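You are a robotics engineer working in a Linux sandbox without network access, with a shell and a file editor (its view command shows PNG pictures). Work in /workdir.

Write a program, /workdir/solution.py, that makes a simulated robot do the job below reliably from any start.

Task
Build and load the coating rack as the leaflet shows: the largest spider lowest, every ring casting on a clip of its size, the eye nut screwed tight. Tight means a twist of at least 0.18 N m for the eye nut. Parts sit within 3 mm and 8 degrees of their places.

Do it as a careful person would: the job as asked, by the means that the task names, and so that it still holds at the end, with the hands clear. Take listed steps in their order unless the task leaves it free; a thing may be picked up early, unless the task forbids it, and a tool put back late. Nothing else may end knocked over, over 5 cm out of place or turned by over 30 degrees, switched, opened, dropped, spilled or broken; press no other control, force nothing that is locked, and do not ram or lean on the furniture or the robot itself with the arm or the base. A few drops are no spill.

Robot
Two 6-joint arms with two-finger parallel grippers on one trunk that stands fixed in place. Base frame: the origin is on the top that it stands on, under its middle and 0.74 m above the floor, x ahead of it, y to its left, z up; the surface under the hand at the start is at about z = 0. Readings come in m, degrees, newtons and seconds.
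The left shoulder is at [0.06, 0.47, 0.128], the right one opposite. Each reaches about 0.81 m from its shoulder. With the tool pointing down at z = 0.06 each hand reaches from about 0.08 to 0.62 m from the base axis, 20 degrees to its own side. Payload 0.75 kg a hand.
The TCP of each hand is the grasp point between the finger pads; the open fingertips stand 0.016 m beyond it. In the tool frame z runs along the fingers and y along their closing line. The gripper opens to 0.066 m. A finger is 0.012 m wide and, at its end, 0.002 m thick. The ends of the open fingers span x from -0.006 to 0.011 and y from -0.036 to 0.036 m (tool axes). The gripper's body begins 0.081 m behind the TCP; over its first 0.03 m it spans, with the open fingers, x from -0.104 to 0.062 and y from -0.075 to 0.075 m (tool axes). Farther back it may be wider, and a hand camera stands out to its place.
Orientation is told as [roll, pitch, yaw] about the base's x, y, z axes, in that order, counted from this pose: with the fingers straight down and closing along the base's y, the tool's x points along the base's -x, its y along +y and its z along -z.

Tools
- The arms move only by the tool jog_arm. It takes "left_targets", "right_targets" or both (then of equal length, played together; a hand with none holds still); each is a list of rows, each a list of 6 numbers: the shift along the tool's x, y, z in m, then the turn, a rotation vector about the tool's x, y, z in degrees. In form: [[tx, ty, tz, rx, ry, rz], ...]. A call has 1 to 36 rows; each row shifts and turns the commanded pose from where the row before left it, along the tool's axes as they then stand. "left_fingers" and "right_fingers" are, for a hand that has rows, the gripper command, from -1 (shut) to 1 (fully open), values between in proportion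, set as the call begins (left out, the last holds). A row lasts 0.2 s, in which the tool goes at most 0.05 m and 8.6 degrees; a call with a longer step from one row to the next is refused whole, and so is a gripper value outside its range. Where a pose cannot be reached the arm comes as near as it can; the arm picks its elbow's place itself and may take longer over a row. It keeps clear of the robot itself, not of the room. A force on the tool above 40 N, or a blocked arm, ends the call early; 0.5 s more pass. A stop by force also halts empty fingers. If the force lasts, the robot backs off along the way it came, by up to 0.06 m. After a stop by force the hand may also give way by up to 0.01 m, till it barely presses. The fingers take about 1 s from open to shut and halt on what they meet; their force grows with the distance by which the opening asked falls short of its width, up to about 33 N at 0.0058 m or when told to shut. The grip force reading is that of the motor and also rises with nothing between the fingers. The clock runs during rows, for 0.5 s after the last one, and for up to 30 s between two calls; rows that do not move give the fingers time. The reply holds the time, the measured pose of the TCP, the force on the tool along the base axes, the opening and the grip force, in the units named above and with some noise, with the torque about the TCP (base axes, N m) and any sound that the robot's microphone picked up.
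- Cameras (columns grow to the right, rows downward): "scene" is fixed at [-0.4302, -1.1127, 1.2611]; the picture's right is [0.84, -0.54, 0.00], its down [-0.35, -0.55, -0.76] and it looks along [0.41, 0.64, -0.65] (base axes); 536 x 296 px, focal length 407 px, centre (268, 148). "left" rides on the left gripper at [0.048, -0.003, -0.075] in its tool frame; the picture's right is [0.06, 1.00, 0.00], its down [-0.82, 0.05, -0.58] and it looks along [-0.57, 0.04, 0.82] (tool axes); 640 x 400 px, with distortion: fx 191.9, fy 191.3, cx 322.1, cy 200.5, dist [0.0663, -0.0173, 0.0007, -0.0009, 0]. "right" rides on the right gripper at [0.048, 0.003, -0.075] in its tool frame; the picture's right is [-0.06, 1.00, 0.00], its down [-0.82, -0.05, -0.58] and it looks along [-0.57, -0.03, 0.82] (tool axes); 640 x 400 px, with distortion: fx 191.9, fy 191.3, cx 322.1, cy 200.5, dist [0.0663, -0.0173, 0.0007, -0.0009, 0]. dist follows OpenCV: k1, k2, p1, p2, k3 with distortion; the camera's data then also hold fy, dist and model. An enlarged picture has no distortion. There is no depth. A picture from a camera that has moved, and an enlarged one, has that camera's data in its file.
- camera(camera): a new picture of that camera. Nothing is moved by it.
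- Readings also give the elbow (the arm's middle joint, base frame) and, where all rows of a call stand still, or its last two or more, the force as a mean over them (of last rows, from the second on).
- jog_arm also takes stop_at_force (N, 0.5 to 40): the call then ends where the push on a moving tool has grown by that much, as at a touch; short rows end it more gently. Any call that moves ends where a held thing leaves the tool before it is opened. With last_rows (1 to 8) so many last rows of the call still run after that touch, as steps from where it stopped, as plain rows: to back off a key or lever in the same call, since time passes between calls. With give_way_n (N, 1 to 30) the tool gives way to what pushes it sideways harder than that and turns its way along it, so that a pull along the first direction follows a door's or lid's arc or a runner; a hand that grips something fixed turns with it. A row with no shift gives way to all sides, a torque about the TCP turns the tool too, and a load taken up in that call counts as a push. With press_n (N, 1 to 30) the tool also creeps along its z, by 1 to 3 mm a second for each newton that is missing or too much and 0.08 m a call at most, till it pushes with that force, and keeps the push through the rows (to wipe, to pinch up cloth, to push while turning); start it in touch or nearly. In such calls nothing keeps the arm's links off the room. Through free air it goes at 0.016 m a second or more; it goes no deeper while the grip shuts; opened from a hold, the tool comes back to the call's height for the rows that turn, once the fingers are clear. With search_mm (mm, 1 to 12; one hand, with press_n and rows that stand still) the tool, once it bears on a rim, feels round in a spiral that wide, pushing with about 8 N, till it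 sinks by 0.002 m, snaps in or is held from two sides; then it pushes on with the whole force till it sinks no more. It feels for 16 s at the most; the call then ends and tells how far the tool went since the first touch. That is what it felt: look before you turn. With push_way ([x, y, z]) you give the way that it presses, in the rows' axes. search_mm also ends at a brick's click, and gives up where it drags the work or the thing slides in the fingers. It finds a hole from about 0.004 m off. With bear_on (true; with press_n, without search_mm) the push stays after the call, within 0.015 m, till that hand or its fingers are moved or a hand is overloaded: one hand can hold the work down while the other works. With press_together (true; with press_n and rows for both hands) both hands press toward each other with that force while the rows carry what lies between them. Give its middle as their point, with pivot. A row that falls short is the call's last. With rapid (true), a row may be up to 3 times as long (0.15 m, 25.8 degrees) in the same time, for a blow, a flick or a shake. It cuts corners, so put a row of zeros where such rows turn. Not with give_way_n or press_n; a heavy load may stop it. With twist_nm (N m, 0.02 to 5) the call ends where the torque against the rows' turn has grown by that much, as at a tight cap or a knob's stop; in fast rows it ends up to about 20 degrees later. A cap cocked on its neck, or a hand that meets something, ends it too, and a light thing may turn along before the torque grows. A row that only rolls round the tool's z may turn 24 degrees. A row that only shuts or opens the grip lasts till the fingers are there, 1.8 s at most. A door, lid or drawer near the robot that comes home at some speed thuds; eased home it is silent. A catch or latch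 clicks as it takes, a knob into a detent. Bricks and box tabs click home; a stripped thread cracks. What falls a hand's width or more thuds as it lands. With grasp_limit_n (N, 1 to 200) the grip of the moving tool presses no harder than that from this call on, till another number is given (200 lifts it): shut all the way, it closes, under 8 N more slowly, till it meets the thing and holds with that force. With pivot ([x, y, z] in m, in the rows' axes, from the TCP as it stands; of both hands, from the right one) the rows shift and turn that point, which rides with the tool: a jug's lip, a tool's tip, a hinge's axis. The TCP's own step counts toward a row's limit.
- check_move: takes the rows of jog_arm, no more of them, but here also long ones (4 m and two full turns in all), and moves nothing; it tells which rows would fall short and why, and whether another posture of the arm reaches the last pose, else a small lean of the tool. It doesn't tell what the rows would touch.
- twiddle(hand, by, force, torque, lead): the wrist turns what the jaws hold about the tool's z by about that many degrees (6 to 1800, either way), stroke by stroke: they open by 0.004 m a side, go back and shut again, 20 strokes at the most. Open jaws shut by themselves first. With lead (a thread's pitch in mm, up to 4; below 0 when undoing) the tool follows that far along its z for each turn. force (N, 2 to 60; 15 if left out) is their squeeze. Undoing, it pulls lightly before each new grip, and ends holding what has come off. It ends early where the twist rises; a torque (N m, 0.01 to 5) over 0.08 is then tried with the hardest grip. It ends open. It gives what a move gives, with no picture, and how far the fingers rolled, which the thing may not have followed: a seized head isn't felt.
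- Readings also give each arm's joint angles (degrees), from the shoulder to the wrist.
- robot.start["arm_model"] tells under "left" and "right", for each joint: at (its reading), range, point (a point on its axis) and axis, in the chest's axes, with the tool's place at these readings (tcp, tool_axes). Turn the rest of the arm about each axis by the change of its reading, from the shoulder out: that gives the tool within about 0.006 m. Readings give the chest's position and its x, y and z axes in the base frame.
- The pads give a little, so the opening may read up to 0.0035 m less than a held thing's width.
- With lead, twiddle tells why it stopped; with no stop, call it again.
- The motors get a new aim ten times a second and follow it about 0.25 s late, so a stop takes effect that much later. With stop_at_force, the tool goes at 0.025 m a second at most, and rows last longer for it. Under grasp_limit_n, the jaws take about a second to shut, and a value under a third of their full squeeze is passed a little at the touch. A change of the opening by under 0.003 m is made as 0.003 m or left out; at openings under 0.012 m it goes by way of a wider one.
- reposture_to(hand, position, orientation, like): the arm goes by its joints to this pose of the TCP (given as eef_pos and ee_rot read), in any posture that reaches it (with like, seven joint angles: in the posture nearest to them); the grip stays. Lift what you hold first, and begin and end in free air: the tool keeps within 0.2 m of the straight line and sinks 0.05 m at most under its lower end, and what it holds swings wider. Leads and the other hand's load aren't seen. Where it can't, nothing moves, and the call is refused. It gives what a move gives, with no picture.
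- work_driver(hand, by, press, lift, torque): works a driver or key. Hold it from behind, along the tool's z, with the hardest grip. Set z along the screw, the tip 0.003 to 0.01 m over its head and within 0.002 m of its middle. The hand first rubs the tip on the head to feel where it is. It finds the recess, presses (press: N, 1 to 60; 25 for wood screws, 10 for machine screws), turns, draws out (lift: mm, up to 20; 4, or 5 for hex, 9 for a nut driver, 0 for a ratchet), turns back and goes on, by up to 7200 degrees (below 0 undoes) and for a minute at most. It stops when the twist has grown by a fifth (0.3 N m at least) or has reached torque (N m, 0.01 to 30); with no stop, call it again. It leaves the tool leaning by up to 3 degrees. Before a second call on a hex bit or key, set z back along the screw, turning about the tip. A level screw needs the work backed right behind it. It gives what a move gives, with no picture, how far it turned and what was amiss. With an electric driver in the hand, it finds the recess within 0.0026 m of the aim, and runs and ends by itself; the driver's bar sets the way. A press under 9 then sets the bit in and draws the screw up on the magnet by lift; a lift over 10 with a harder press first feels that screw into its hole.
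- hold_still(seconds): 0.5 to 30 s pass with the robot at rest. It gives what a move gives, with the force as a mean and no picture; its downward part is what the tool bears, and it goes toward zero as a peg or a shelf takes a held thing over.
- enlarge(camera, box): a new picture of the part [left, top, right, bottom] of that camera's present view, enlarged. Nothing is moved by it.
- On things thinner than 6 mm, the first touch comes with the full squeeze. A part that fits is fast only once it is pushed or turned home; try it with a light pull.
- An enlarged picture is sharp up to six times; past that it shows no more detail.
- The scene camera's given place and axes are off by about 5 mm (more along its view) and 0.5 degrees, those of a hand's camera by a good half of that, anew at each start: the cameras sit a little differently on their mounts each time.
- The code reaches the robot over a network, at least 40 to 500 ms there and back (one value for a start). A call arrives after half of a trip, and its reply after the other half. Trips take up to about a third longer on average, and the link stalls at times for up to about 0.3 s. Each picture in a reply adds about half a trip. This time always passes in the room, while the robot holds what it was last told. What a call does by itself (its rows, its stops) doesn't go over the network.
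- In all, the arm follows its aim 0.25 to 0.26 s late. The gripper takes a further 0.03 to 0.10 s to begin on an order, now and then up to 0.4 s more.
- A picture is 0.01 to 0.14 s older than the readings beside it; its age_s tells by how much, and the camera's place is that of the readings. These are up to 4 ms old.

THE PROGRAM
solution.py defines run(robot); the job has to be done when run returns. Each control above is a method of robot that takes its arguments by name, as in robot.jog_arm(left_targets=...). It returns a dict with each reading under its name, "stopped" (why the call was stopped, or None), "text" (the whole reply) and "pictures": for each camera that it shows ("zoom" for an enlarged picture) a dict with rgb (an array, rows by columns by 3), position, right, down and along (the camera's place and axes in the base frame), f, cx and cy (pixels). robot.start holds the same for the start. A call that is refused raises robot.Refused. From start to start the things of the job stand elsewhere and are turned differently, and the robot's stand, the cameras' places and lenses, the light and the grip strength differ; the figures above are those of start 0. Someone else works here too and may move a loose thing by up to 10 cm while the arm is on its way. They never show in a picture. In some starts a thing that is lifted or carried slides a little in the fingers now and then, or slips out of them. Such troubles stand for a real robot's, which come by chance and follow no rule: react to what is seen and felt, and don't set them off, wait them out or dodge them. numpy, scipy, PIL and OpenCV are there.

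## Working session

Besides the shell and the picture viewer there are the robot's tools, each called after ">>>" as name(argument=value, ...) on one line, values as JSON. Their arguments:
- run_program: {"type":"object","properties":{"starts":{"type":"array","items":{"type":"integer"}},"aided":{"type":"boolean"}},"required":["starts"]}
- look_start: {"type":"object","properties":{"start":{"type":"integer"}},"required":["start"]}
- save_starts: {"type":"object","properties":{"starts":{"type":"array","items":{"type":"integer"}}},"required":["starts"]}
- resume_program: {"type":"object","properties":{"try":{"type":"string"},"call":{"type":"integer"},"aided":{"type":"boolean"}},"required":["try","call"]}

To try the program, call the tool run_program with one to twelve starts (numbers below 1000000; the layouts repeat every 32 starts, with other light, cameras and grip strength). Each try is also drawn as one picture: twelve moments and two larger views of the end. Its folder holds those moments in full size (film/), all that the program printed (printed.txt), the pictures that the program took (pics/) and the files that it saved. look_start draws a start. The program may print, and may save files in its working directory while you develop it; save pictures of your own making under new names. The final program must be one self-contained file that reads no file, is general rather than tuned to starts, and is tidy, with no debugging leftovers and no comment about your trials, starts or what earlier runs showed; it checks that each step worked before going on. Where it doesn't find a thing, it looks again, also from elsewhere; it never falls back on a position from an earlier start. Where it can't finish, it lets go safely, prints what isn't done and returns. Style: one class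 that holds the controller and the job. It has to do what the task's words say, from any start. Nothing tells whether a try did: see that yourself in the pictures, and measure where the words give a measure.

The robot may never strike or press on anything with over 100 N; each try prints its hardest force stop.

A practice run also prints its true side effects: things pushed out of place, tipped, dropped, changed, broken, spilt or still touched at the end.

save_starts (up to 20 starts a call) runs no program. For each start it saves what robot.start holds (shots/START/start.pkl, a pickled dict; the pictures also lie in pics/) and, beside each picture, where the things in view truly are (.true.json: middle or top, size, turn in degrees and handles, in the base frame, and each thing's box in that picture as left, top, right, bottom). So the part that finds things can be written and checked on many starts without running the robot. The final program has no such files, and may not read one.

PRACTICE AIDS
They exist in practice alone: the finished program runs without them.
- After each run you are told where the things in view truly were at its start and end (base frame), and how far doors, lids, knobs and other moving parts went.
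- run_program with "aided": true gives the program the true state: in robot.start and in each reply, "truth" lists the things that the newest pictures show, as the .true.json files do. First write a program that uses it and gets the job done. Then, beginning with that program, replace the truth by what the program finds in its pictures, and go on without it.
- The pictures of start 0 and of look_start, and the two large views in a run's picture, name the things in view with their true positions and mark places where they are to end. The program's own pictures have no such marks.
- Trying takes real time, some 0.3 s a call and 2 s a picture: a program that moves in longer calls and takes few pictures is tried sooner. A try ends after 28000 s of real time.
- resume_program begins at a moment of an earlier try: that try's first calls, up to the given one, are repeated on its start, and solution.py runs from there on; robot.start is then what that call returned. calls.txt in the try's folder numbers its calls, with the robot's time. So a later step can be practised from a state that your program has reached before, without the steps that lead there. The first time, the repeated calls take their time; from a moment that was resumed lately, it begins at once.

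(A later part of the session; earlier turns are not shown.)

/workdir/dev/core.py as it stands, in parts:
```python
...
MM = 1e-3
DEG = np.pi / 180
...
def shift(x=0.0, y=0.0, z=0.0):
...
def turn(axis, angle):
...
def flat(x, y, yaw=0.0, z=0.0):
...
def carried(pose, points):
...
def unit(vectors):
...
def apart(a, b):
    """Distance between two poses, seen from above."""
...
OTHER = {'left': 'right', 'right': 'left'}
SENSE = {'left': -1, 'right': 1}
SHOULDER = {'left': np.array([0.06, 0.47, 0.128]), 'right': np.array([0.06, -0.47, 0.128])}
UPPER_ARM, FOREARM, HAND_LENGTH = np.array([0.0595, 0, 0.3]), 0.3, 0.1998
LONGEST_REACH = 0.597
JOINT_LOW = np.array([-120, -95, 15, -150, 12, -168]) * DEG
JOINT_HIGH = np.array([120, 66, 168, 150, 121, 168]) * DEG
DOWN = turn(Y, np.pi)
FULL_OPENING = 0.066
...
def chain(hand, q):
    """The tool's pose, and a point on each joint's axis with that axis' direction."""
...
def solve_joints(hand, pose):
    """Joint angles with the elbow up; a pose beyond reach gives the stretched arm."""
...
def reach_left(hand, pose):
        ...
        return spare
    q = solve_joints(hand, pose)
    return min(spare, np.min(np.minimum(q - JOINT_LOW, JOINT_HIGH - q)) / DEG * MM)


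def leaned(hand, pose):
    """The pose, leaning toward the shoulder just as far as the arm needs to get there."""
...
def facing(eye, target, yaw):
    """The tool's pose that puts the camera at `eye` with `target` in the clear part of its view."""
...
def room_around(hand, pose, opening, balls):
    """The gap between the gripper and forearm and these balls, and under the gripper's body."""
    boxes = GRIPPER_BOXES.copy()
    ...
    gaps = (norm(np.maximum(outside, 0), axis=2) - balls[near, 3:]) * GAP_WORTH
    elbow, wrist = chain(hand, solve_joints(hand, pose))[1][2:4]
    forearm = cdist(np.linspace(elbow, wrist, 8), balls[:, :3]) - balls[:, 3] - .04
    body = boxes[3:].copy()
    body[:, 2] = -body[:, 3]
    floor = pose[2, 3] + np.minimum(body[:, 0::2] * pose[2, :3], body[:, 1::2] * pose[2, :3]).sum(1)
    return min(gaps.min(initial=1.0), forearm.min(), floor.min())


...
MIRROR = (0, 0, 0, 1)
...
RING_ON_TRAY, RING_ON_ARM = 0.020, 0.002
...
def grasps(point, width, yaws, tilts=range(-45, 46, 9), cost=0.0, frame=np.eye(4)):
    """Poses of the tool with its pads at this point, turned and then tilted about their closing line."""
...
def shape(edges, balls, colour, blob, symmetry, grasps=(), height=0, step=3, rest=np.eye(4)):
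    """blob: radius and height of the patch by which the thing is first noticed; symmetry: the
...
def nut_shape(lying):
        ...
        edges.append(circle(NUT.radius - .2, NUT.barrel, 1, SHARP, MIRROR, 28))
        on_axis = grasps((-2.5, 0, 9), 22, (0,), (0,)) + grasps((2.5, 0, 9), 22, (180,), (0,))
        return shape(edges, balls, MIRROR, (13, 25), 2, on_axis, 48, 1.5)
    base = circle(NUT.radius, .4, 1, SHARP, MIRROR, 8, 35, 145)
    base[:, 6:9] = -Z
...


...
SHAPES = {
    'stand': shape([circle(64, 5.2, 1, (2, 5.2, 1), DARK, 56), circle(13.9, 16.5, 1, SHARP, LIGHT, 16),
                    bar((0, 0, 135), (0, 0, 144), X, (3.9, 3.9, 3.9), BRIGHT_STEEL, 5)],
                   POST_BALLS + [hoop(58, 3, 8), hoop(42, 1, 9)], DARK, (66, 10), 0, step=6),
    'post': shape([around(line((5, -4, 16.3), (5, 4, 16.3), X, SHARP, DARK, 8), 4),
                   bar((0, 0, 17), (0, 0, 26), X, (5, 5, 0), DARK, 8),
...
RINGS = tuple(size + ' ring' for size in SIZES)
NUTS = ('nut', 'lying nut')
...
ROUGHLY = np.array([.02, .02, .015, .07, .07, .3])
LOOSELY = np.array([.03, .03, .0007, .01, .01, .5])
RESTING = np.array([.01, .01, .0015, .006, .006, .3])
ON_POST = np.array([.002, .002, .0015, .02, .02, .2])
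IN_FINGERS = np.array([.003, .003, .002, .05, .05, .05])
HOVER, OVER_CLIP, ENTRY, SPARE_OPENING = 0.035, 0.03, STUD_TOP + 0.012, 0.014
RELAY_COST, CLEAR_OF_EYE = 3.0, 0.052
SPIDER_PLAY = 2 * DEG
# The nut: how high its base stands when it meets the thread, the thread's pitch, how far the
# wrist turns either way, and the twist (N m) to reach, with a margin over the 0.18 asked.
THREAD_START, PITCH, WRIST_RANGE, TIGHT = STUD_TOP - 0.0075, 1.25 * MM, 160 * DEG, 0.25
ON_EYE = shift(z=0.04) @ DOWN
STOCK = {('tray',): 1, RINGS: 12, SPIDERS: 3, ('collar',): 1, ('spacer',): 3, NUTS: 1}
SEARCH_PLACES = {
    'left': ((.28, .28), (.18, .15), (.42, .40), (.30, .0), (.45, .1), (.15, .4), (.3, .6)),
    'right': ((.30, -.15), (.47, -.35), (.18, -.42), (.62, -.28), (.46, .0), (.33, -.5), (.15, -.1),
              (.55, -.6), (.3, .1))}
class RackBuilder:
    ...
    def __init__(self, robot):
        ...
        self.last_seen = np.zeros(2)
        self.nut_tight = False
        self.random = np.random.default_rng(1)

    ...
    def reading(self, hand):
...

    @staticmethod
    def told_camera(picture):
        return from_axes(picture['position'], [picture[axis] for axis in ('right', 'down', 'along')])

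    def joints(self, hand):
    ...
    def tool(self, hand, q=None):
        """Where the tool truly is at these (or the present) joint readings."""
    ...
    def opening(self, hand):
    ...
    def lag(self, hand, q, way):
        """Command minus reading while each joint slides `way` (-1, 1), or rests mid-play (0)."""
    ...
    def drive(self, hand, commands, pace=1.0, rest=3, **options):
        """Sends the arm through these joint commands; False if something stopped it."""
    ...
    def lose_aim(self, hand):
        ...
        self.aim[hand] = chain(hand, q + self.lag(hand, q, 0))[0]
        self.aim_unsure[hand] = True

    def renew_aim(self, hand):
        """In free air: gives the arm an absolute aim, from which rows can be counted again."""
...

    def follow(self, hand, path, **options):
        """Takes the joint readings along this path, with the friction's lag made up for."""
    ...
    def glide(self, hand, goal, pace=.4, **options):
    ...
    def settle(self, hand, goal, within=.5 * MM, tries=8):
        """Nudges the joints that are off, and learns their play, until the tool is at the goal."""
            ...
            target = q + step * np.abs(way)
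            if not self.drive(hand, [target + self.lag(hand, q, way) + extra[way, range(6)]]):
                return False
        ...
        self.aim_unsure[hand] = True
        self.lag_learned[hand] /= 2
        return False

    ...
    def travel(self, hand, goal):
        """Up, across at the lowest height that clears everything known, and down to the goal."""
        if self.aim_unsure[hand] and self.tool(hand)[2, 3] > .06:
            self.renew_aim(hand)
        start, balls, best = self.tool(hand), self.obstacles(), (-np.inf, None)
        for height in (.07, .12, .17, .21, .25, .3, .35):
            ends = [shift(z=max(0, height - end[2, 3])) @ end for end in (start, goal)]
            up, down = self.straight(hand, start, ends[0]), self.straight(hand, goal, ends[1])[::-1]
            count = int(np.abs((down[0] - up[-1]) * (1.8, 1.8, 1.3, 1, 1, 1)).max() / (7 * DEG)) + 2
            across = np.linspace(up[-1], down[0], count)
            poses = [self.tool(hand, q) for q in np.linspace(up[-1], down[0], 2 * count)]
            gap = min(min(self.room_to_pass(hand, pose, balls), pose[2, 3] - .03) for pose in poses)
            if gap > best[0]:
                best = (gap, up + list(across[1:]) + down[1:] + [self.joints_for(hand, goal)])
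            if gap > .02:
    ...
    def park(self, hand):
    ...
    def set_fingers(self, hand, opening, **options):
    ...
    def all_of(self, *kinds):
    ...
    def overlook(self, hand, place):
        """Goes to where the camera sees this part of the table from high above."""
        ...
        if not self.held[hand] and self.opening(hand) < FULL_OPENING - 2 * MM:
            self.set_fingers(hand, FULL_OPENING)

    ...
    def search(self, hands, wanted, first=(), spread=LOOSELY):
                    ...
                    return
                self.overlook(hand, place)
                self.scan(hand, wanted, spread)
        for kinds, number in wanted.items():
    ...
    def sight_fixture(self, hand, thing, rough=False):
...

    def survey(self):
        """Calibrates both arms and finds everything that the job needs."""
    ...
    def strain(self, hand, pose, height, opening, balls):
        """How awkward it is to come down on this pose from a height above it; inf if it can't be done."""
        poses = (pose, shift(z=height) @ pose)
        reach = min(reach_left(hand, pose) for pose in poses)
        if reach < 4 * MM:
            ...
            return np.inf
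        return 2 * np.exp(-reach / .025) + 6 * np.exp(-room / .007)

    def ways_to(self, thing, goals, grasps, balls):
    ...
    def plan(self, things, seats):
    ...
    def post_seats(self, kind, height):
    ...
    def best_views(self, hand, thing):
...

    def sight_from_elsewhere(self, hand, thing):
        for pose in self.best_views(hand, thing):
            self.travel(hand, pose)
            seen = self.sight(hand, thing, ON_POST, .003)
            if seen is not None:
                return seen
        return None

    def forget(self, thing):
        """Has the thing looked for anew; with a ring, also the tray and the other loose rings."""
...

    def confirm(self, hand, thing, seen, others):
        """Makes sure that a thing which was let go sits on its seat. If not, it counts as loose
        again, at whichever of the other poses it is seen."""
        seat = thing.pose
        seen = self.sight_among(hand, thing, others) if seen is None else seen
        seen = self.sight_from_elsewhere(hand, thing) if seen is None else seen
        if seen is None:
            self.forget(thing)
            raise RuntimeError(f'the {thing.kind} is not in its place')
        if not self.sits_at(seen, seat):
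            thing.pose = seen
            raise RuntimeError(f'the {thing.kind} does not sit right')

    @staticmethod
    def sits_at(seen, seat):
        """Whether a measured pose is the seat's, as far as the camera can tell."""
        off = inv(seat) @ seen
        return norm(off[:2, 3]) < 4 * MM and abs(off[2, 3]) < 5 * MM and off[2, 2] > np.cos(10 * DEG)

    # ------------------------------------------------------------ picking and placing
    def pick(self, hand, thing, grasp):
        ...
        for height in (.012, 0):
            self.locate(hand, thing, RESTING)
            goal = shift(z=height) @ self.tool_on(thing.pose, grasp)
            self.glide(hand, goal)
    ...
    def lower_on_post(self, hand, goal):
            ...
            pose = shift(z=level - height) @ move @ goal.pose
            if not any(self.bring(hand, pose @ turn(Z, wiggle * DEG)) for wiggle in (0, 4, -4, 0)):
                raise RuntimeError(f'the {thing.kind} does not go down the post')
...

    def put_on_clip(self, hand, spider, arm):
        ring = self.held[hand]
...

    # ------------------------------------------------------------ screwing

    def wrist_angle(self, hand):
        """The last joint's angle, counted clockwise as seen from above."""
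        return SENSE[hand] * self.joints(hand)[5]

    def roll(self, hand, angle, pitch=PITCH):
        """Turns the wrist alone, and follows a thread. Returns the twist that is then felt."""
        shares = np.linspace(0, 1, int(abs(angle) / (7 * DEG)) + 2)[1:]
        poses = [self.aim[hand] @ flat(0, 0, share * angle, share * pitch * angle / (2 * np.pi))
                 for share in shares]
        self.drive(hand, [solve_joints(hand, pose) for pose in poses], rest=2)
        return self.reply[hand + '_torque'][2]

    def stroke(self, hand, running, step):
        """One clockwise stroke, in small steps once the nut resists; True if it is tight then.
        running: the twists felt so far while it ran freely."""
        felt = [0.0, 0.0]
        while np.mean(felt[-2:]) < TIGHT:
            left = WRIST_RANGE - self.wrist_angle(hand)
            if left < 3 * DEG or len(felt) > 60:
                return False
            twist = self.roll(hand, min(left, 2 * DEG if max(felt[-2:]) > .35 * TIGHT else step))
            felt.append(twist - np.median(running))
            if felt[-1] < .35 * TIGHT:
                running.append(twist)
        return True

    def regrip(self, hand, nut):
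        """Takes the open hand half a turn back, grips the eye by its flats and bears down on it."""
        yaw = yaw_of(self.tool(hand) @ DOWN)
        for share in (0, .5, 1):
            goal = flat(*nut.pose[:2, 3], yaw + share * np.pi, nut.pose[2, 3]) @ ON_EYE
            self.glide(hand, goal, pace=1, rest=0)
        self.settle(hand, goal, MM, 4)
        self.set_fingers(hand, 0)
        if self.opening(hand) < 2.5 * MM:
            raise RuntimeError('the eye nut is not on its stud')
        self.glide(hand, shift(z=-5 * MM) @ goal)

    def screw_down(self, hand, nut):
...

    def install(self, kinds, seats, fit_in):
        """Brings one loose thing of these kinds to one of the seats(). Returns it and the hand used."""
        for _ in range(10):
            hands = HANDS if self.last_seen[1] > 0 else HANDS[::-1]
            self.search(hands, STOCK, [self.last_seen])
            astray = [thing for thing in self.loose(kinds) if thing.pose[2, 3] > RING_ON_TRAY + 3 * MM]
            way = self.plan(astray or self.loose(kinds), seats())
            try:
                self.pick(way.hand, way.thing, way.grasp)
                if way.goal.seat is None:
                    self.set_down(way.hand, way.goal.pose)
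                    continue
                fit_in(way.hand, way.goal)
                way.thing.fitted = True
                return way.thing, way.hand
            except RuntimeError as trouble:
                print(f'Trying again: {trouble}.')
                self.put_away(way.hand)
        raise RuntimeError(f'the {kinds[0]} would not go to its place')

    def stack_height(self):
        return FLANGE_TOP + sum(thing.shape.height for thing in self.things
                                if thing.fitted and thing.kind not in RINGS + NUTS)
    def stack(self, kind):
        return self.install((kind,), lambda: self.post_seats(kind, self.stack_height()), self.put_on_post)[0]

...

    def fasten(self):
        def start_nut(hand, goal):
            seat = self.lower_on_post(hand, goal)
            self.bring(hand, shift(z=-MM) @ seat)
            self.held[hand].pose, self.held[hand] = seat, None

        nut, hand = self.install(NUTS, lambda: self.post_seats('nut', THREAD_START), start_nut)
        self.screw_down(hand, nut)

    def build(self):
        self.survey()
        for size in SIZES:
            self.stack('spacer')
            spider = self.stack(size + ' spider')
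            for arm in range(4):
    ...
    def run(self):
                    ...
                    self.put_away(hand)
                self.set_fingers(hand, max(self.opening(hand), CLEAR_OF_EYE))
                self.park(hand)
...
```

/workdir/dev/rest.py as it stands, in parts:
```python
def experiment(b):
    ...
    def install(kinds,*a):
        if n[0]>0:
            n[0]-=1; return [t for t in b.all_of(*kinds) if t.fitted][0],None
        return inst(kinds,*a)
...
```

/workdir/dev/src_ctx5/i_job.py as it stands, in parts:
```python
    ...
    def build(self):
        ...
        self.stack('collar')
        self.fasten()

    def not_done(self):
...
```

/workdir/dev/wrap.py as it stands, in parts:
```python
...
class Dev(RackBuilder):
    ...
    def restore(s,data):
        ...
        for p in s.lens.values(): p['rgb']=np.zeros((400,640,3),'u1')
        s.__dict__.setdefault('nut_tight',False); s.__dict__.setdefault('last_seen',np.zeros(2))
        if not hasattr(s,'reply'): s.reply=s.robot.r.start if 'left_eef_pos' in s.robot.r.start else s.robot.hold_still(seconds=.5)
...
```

```bash
cd /workdir; cp -r src dev/src_ctx6; python3 - <<'P'
import re
def sub(f,a,b,n=1):
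    s=open('src/'+f).read(); assert s.count(a)>=1,(f,a); 
    if n==1: assert s.count(a)==1,(f,a,s.count(a))
    open('src/'+f,'w').write(s.replace(a,b))
# upper arm's corner
sub('a_geom.py','''    """The gap between the gripper and forearm and these balls, and under the gripper's body."""''',
 '''    """The gap between the gripper and arm and these balls, and under the gripper's body."""''')
sub('a_geom.py','''    elbow, wrist = chain(hand, solve_joints(hand, pose))[1][2:4]
    forearm = cdist(np.linspace(elbow, wrist, 8), balls[:, :3]) - balls[:, 3] - .04
''','''    q = solve_joints(hand, pose)
    elbow, wrist = chain(hand, q)[1][2:4]
    heel = SHOULDER[hand] + carried(turn(Z, SENSE[hand] * q[0]) @ turn(Y, q[1]), ELBOW_HEEL)
    arm = cdist(np.vstack([heel, np.linspace(elbow, wrist, 8)]), balls[:, :3]) - balls[:, 3] - .04
''')
sub('a_geom.py','forearm.min()','arm.min()')
sub('a_geom.py','LONGEST_REACH = 0.597\n','ELBOW_HEEL, LONGEST_REACH = np.array([-0.01, 0, 0.3]), 0.597\n')
# nut grasps
sub('b_shapes.py','''        on_axis = grasps((-2.5, 0, 9), 22, (0,), (0,)) + grasps((2.5, 0, 9), 22, (180,), (0,))
        return shape(edges, balls, MIRROR, (13, 25), 2, on_axis, 48, 1.5)
''','''        return shape(edges, balls, MIRROR, (13, 25), 2, grasps((0, 0, 8), 22, (0, 180)), 48, 1.5)
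''')
# motion
sub('d_motion.py','''RESTING = np.array([.01, .01, .0015, .006, .006, .3])
''','''RESTING = np.array([.01, .01, .0015, .006, .006, .3])
ON_TABLE = np.array([.01, .01, .0001, .002, .002, .3])
''')
sub('d_motion.py',"RELAY_COST, CLEAR_OF_EYE = 3.0, 0.052\nSPIDER_PLAY = 2 * DEG\n","""RELAY_COST, SPIDER_PLAY = 3.0, 2 * DEG
# Small shifts and turns that free a part which catches on the post.
WIGGLES = [np.eye(4)] + [flat(x * MM, y * MM, yaw * DEG) for x, y, yaw in (
    (2, 0, 4), (0, 2, -4), (-2, 0, 4), (0, -2, -4), (0, 0, 0))]
""")
s=open('src/d_motion.py').read()
a=s.index('    def renew_aim'); b=s.index('    def follow')
s=s[:a]+'''    def aim_at(self, hand, q):
        """Gives the arm a joint command close to its present one. Unlike rows, this is absolute."""
        aim = chain(hand, q)[0]
        try:
            self.reply = self.robot.reposture_to(
                hand=hand, position=aim[:3, 3].tolist(), like=(np.insert(q, 2, 0) / DEG).tolist(),
                orientation=Rotation.from_matrix((aim @ DOWN)[:3, :3]).as_euler('xyz', True).tolist())
        except self.robot.Refused:
            return self.drive(hand, [q])
        self.aim[hand], self.aim_unsure[hand] = aim, False
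        if self.reply['stopped']:
            self.lose_aim(hand)
        return not self.reply['stopped']

'''+s[b:]
open('src/d_motion.py','w').write(s)
sub('d_motion.py','''            if not self.drive(hand, [target + self.lag(hand, q, way) + extra[way, range(6)]]):''',
'''            if not self.aim_at(hand, target + self.lag(hand, q, way) + extra[way, range(6)]):''')
sub('d_motion.py','''        self.aim_unsure[hand] = True
        self.lag_learned[hand] /= 2
''','''        self.lag_learned[hand] /= 2
''')
sub('d_motion.py','''            self.renew_aim(hand)
''','''            self.aim_at(hand, solve_joints(hand, self.aim[hand]))
''')
sub('d_motion.py','''        for height in (.07, .12, .17, .21, .25, .3, .35):
''','''        for swing_delay, height in itertools.product((1, .4, 2.5), (.07, .12, .17, .21, .25, .3, .35)):
''')
sub('d_motion.py','''            across = np.linspace(up[-1], down[0], count)
            poses = [self.tool(hand, q) for q in np.linspace(up[-1], down[0], 2 * count)]
''','''            shares = np.linspace(0, 1, 2 * count - 1)[:, None] ** (swing_delay, 1, 1, 1, 1, 1)
            across = up[-1] + shares * (down[0] - up[-1])
            poses = [self.tool(hand, q) for q in across]
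''')
sub('d_motion.py','''            if gap > best[0]:
                best = (gap, up + list(across[1:]) + down[1:]''','''            if gap > best[0] + MM:
                best = (gap, up + list(across[2::2]) + down[1:]''')
sub('d_motion.py',"        self.nut_tight = False\n","        self.failed_ways = []\n        self.nut_tight = False\n")
# plan
sub('f_plan.py','''        """How awkward it is to come down on this pose from a height above it; inf if it can't be done."""
''','''        """How awkward it is to come down on this pose from a height above it; inf if it can't be done.
        A tilt that brings the camera low counts too, for it spoils the view."""
''')
sub('f_plan.py','''        return 2 * np.exp(-reach / .025) + 6 * np.exp(-room / .007)
''','''        camera_low = max(0, -np.arcsin(pose[2, 0]) - 5 * DEG)
        return 2 * np.exp(-reach / .025) + 6 * np.exp(-room / .007) + (camera_low / (19 * DEG)) ** 2
''')
sub('f_plan.py','''    @staticmethod
    def all_grasps(thing):
        return {(hand, k): grasp.cost for hand in HANDS for k, grasp in enumerate(thing.shape.grasps)}
''','''    def all_grasps(self, thing):
        """Each hand's grasps with their costs; one is dearer if a grasp like it has just failed."""
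        def dislike(hand, grasp):
            return sum(1.5 * np.exp(-norm(way.grasp.pose - grasp.pose) ** 2 / .3) for way in self.failed_ways
                       if way.hand == hand and way.thing.kind == thing.kind)

        return {(hand, k): grasp.cost + dislike(hand, grasp)
                for hand in HANDS for k, grasp in enumerate(thing.shape.grasps)}
''')
# hands
sub('g_hands.py','''    def sight_from_elsewhere(self, hand, thing):
        for pose in self.best_views(hand, thing):
            self.travel(hand, pose)
            seen = self.sight(hand, thing, ON_POST, .003)
            if seen is not None:
                return seen
        return None

''','')
s=open('src/g_hands.py').read()
a=s.index('    def confirm'); b=s.index('    @staticmethod\n    def sits_at')
s=s[:a]+'''    def confirm(self, hand, thing, seen, others):
        """Makes sure that a thing which was let go sits on its seat, if need be from better places.
        If not, it counts as loose again, at whichever of the other poses it is seen."""
        if self.sits_at(seen, thing.pose):
            return
        astray = None
        for pose in self.best_views(hand, thing):
            self.travel(hand, pose)
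            seen = self.sight_among(hand, thing, others)
            if self.sits_at(seen, thing.pose):
                return
            astray = seen if astray is None else astray
        if astray is None:
            self.forget(thing)
            raise RuntimeError(f'the {thing.kind} is not in its place')
        thing.pose = astray
        raise RuntimeError(f'the {thing.kind} does not sit right')

'''+s[b:]
open('src/g_hands.py','w').write(s)
sub('g_hands.py','''        off = inv(seat) @ seen
        return''','''        if seen is None:
            return False
        off = inv(seat) @ seen
        return''')
sub('g_hands.py',"            self.locate(hand, thing, RESTING)\n","            self.locate(hand, thing, ON_TABLE if thing.kind in NUTS else RESTING)\n")
sub('g_hands.py',"pose @ turn(Z, wiggle * DEG)) for wiggle in (0, 4, -4, 0)):","pose @ wiggle) for wiggle in WIGGLES):")
sub('g_hands.py','''    def put_on_clip(''','''    def put_on_stud(self, hand, goal):
        """Lets the nut sink onto the start of its thread; screwing shows whether it did."""
        self.release(hand, self.lower_on_post(hand, goal), SHAPES['nut'].height)

    def put_on_clip(''')
open('src/h_nut.py','w').write('''
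    # ------------------------------------------------------------ screwing

    @staticmethod
    def wrist_angle(hand, pose):
        """The last joint's angle, counted clockwise as seen from above."""
        return SENSE[hand] * solve_joints(hand, pose)[5]

    def over_eye(self, hand, nut, angle):
        """The tool's pose on the nut's axis, with the wrist at this angle."""
        pose = shift(*nut.pose[:3, 3]) @ ON_EYE
        return pose @ turn(Z, angle - self.wrist_angle(hand, pose))

    def roll(self, hand, angle):
        """Turns the wrist alone, and follows the thread. Returns the twist that is then felt."""
        angles = np.linspace(0, angle, int(angle / (7 * DEG)) + 2)[1:]
        poses = [self.aim[hand] @ flat(0, 0, part, PITCH * part / (2 * np.pi)) for part in angles]
        self.drive(hand, [solve_joints(hand, pose) for pose in poses], rest=2)
        return self.reply[hand + '_torque'][2]

    def stroke(self, hand, running, step):
        """One clockwise stroke, in small steps once the nut resists; True if it is tight then.
        running: the twists felt so far while it ran freely."""
        felt = [0.0, 0.0]
        while np.mean(felt[-2:]) < TIGHT:
            left = WRIST_RANGE - self.wrist_angle(hand, self.reading(hand))
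            if left < 3 * DEG or len(felt) > 60:
                return False
            twist = self.roll(hand, min(left, 2 * DEG if max(felt[-2:]) > .35 * TIGHT else step))
            felt.append(twist - np.median(running or [twist]))
            if felt[-1] < .35 * TIGHT:
                running.append(twist)
        return True

    def grip_eye(self, hand, nut, angle):
        """Rolls the open hand back to this wrist angle, grips the eye by its flats and bears down on it.
        The rack is measured before and after that half turn, so that the camera's errors cancel."""
        before = self.track_rack(hand)
        for part in np.linspace(self.wrist_angle(hand, self.tool(hand)), angle, 3):
            self.glide(hand, self.over_eye(hand, nut, part), pace=1)
        after = self.track_rack(hand)
        if apart(before, after) < .008:
            self.move_rack(self.rack_mark(), shift(*(before - after)[:3, 3] / 2) @ after)
        goal = self.over_eye(hand, nut, angle)
        self.settle(hand, goal, .7 * MM, 5)
        self.set_fingers(hand, 0)
        if self.opening(hand) < 2.5 * MM:
            self.forget(nut)
            raise RuntimeError('the eye nut is not on its stud')
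        self.glide(hand, shift(z=-5 * MM) @ goal)

    def screw_down(self, hand, nut):
        """Runs the nut down in half turns until it is tight."""
        self.park(OTHER[hand])
        self.set_fingers(hand, FULL_OPENING)
        angle = (self.wrist_angle(hand, nut.pose @ ON_EYE) + WRIST_RANGE) % np.pi - WRIST_RANGE
        self.travel(hand, self.over_eye(hand, nut, min(angle + np.pi, WRIST_RANGE)))
        running, turns = [], 0.0
        for _ in range(16):
            try:
                self.grip_eye(hand, nut, angle)
                tight = self.stroke(hand, running, (20 if turns < 2 else 8) * DEG)
                reached = self.wrist_angle(hand, self.tool(hand))
            finally:
                self.set_fingers(hand, FULL_OPENING)
            turns, angle = turns + (reached - angle) / (2 * np.pi), max(reached - np.pi, -WRIST_RANGE)
            nut.pose[2, 3] = max(self.stack_height(), THREAD_START - turns * PITCH)
            if tight and turns * PITCH < (THREAD_START - self.stack_height()) / 2:
                raise RuntimeError('the eye nut jams before it is down')
            if tight:
                return
        raise RuntimeError('the eye nut does not get tight')
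''')
s=open('src/i_job.py').read()
a=s.index('    def install'); b=s.index('    def stack_height')
s=s[:a]+'''    def install(self, kinds, seats, fit_in):
        """Brings one loose thing of these kinds to one of the seats(), and returns it."""
        self.failed_ways = []
        for _ in range(10):
            self.persist(self.search, HANDS if self.last_seen[1] > 0 else HANDS[::-1], STOCK, [self.last_seen])
            astray = [thing for thing in self.loose(kinds) if thing.pose[2, 3] > RING_ON_TRAY + 3 * MM]
            way = self.plan(astray or self.loose(kinds), seats())
            try:
                self.pick(way.hand, way.thing, way.grasp)
                if way.goal.seat is None:
                    self.set_down(way.hand, way.goal.pose)
                    continue
                fit_in(way.hand, way.goal)
                way.thing.fitted = True
                return way.thing
            except RuntimeError as trouble:
                print(f'Trying again: {trouble}.')
                self.failed_ways.append(way)
                self.persist(self.put_away, way.hand)
        raise RuntimeError(f'the {kinds[0]} would not go to its place')

'''+s[b:]
a=s.index('    def fasten'); b=s.index('    def build')
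s=s[:a]+'''    def fasten(self):
        """Puts the nut on, anew if it gets lost, and screws it tight with the nearer hand."""
        for last in (False, False, True):
            nut = self.install(NUTS, lambda: self.post_seats('nut', THREAD_START), self.put_on_stud)
            try:
                self.screw_down(self.nearer_hand(), nut)
                self.nut_tight = True
                return
            except RuntimeError as trouble:
                if last or self.all_of(*NUTS):
                    raise
                print(f'Trying again: {trouble}.')

'''+s[b:]
s=s.replace("self.put_on_post)[0]","self.put_on_post)").replace("self.set_fingers(hand, max(self.opening(hand), CLEAR_OF_EYE))","self.set_fingers(hand, FULL_OPENING)")
open('src/i_job.py','w').write(s)
s=open('src/e_seeing.py').read()
a=s.index('    def survey')
s=s[:a]+'''    def nearer_hand(self):
        return 'left' if self.stand.pose[1, 3] > 0 else 'right'

    @staticmethod
    def persist(step, *arguments, **options):
        """Does a step, and once more if that fails."""
        try:
            step(*arguments, **options)
        except RuntimeError as trouble:
            print(f'Trying again: {trouble}.')
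            step(*arguments, **options)

    def survey(self):
        """Calibrates both arms and finds everything that the job needs."""
        for hand in HANDS:
            self.persist(self.travel, hand, shift(z=max(0, .26 - self.tool(hand)[2, 3])) @ self.tool(hand))
            self.persist(self.park, hand)
        for hand, kind in (('right', 'stand'), ('left', 'tray')):
            self.persist(self.sight_fingers, hand)
            self.persist(self.search, [hand], {(kind,): 1}, spread=ROUGHLY)
            self.stand = self.things[0]
            self.sight_fixture(hand, self.things[-1], rough=True)
            self.persist(self.calibrate, hand, self.all_of('stand', 'tray'), 9)
        self.persist(self.search, HANDS, {RINGS: 12}, [self.things[-1].pose[:2, 3]])
        self.persist(self.find_leaflet, self.nearer_hand())
        self.persist(self.find_post_turn, self.nearer_hand())
        self.persist(self.search, HANDS[::-1], STOCK)
'''
open('src/e_seeing.py','w').write(s)
sub('e_seeing.py','''                self.overlook(hand, place)
                self.scan''','''                self.overlook(hand, place + self.random.normal(0, .015, 2))
                self.scan''')
P
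sed -i 's/return \[t for t in b.all_of(\*kinds) if t.fitted\]\[0\],None/return [t for t in b.all_of(*kinds) if t.fitted][0]/' dev/rest.py
sed -i "s/s.__dict__.setdefault('nut_tight',False);/s.__dict__.setdefault('nut_tight',False); s.__dict__.setdefault('failed_ways',[]);/" dev/wrap.py
dev/build.sh dev/full.py; cat > dev/w1.py <<'P'
import sys; sys.path.insert(0,'dev')
from core import *
np.set_printoptions(precision=3,suppress=True)
hand='left'
def heel(pose):
    q=solve_joints(hand,leaned(hand,pose)); return SHOULDER[hand] + carried(turn(Z, SENSE[hand] * q[0]) @ turn(Y, q[1]), ELBOW_HEEL),q/DEG
for place in SEARCH_PLACES['left']+((.1,-.1),(.2,-.3),(.1,.1)):
    out = np.array([np.clip(place[0] - .05, .2, .34), min(place[1], .45)]) - SHOULDER[hand][:2]
    eye = SHOULDER[hand][:2] + unit(out) * np.clip(norm(out), .22, .38)
    print(place,*heel(facing(np.r_[eye, .40], np.r_[place, 0], 0)))
print(*heel(flat(.25, SHOULDER[hand][1], z=.27) @ DOWN))
P
python3 dev/w1.py
```

```text
(0.28, 0.28) [0.011 0.512 0.421] [ 40.902 -10.47   83.019   0.582 108.089  41.079]
(0.18, 0.15) [0.076 0.445 0.427] [ 56.719   7.567  63.809   9.926 114.292  60.362]
(0.42, 0.4) [0.035 0.476 0.427] [ 12.333  -3.019  74.288  -0.74  105.467  12.115]
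(0.3, 0.0) [0.067 0.458 0.428] [60.818  4.643 65.518  3.118 93.335 59.22 ]
(0.45, 0.1) [0.079 0.448 0.427] [49.085  7.427 60.442 -4.447 96.314 46.737]
(0.15, 0.4) [0.009 0.489 0.423] [ 20.055  -8.563  86.546   4.994 124.794  22.646]
(0.3, 0.6) [-0.011  0.486  0.419] [ 12.947 -12.159  86.922 -20.647 113.888   8.883]
(0.1, -0.1) [0.06  0.469 0.428] [62.392  2.103 74.062 24.991 86.886 60.989]
(0.2, -0.3) [0.042 0.515 0.424] [68.216 -7.446 85.954 17.775 61.133 58.876]
(0.1, 0.1) [0.095 0.415 0.421] [ 57.521  14.424  57.11   21.31  116.888  65.549]
[-0.104  0.47   0.379] [ -0.    -31.297 110.821  -0.    100.476  -0.   ]
```

```bash
cd /workdir; python3 - <<'P'
s=open('src/h_nut.py').read()
a=s.index('    def screw_down')
s=s[:a]+'''    def grip_angle(self, hand, nut):
        """The wrist's angle at which the fingers meet the eye's flats with the longest way to turn."""
        return (self.wrist_angle(hand, nut.pose @ ON_EYE) + WRIST_RANGE) % np.pi - WRIST_RANGE

    def screw_down(self, hand, nut):
        """Runs the nut down in half turns until it is tight."""
        self.park(OTHER[hand])
        self.set_fingers(hand, FULL_OPENING)
        self.travel(hand, self.over_eye(hand, nut, min(self.grip_angle(hand, nut) + np.pi, WRIST_RANGE)))
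        running = []
        for _ in range(16):
            angle, way_left = self.grip_angle(hand, nut), nut.pose[2, 3] - self.stack_height()
            try:
                self.grip_eye(hand, nut, angle)
                tight = self.stroke(hand, running, (20 if way_left > 1.6 * PITCH else 8) * DEG)
                turned = self.wrist_angle(hand, self.tool(hand)) - angle
            finally:
                self.set_fingers(hand, FULL_OPENING)
            nut.pose = nut.pose @ flat(0, 0, -turned, -min(way_left, PITCH * turned / (2 * np.pi)))
            if tight and nut.pose[2, 3] > (THREAD_START + self.stack_height()) / 2:
                raise RuntimeError('the eye nut jams before it is down')
            if tight:
                return
        raise RuntimeError('the eye nut does not get tight')
'''
open('src/h_nut.py','w').write(s)
s=open('src/i_job.py').read()
a=s.index('    def fasten'); b=s.index('    def build')
s=s[:a]+'''    def fasten(self):
        if not any(nut.fitted for nut in self.all_of('nut')):
            self.install(NUTS, lambda: self.post_seats('nut', THREAD_START), self.put_on_stud)
        self.screw_down(self.nearer_hand(), self.all_of('nut')[0])
        self.nut_tight = True

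'''+s[b:]
s=s.replace("        self.fasten()\n","        self.persist(self.fasten)\n")
open('src/i_job.py','w').write(s)
s=open('src/e_seeing.py').read()
a=s.index('        """Does a step, and once'); b=s.index('    def survey')
s=s[:a]+'''        """Does a step, up to three times if it fails."""
        for _ in range(2):
            try:
                return step(*arguments, **options)
            except RuntimeError as trouble:
                print(f'Trying again: {trouble}.')
        return step(*arguments, **options)

'''+s[b:]
open('src/e_seeing.py','w').write(s)
P
dev/build.sh dev/rest.py runs/030_start2 19
```

```text
resume at call 844
```

>>> resume_program(try="030_start2", call=844, aided=true)

```text
start 2: the program ran to its end; ended at 2339 s after 264 calls; force stops 0; side effects: none; picture: runs/034_start2/film.png
truly, at the start (base frame, m): spacer middle [0.437, -0.401, 0.008], turned -100.0 degrees; large spider middle [0.285, -0.275, 0.01], turned -45.0 degrees; large ring casting middle [0.218, 0.099, 0.023], turned 31.0 degrees; spacer middle [0.465, -0.447, 0.008], turned -64.0 degrees; medium spider middle [0.26, -0.487, 0.01], turned -59.0 degrees; medium ring casting middle [0.217, 0.253, 0.023], turned 31.0 degrees; medium ring casting middle [0.251, 0.196, 0.023], turned 31.0 degrees; medium ring casting middle [0.285, 0.139, 0.023], turned 31.0 degrees; spacer middle [0.427, -0.547, 0.008], turned -128.0 degrees; small spider middle [0.444, -0.255, 0.01], turned -45.0 degrees; small ring casting middle [0.241, 0.344, 0.023], turned 31.0 degrees; small ring casting middle [0.275, 0.287, 0.023], turned 31.0 degrees; small ring casting middle [0.31, 0.231, 0.023], turned 31.0 degrees; small ring casting middle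 [0.344, 0.174, 0.023], turned 31.0 degrees; brass collar middle [0.582, -0.282, 0.005], turned -172.0 degrees; eye nut middle [0.494, -0.531, 0.008], turned 85.0 degrees
truly, at the end (base frame, m): spacer middle [0.308, -0.044, 0.062], turned -174.0 degrees; large spider middle [0.308, -0.045, 0.044], turned 88.0 degrees; large ring casting middle [0.383, -0.046, 0.039], turned -2.0 degrees; large ring casting middle [0.308, -0.121, 0.039], turned -90.0 degrees; large ring casting middle [0.233, -0.045, 0.039], turned 179.0 degrees; large ring casting middle [0.309, 0.03, 0.039], turned 88.0 degrees; spacer middle [0.308, -0.045, 0.098], turned 83.0 degrees; medium spider middle [0.308, -0.045, 0.08], turned 132.0 degrees; medium ring casting middle [0.265, 0.0, 0.075], turned 132.0 degrees; medium ring casting middle [0.353, -0.002, 0.075], turned 43.0 degrees; medium ring casting middle [0.35, -0.09, 0.075], turned -48.0 degrees; medium ring casting middle [0.263, -0.088, 0.075], turned -137.0 degrees; spacer middle [0.309, -0.045, 0.026], turned -68.0 degrees; small spider middle [0.308, -0.045, 0.116], turned 87.0 degrees; small ring casting middle [0.308, 0.005, 0.111], turned 88.0 degrees; small ring casting middle [0.358, -0.046, 0.111], turned -5.0 degrees
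844LN> Trying again: the lying nut is not in the fingers.
 [862 put away]
869LN> 893N Trying again: the nut is not where it was.
 [896 put away]
901LN> 923N  |11 |9 |9 |10 |23 |34  4 3 4 1 0 1 4 5 5 1 1 5 5 3 6 3 9 15 12 14 13 14 18 19 18 19 20 17 18 23 27 26 28 34 base 0.04
The rack is built and loaded, its eye nut tight.
cpu 35 calls 1108
```

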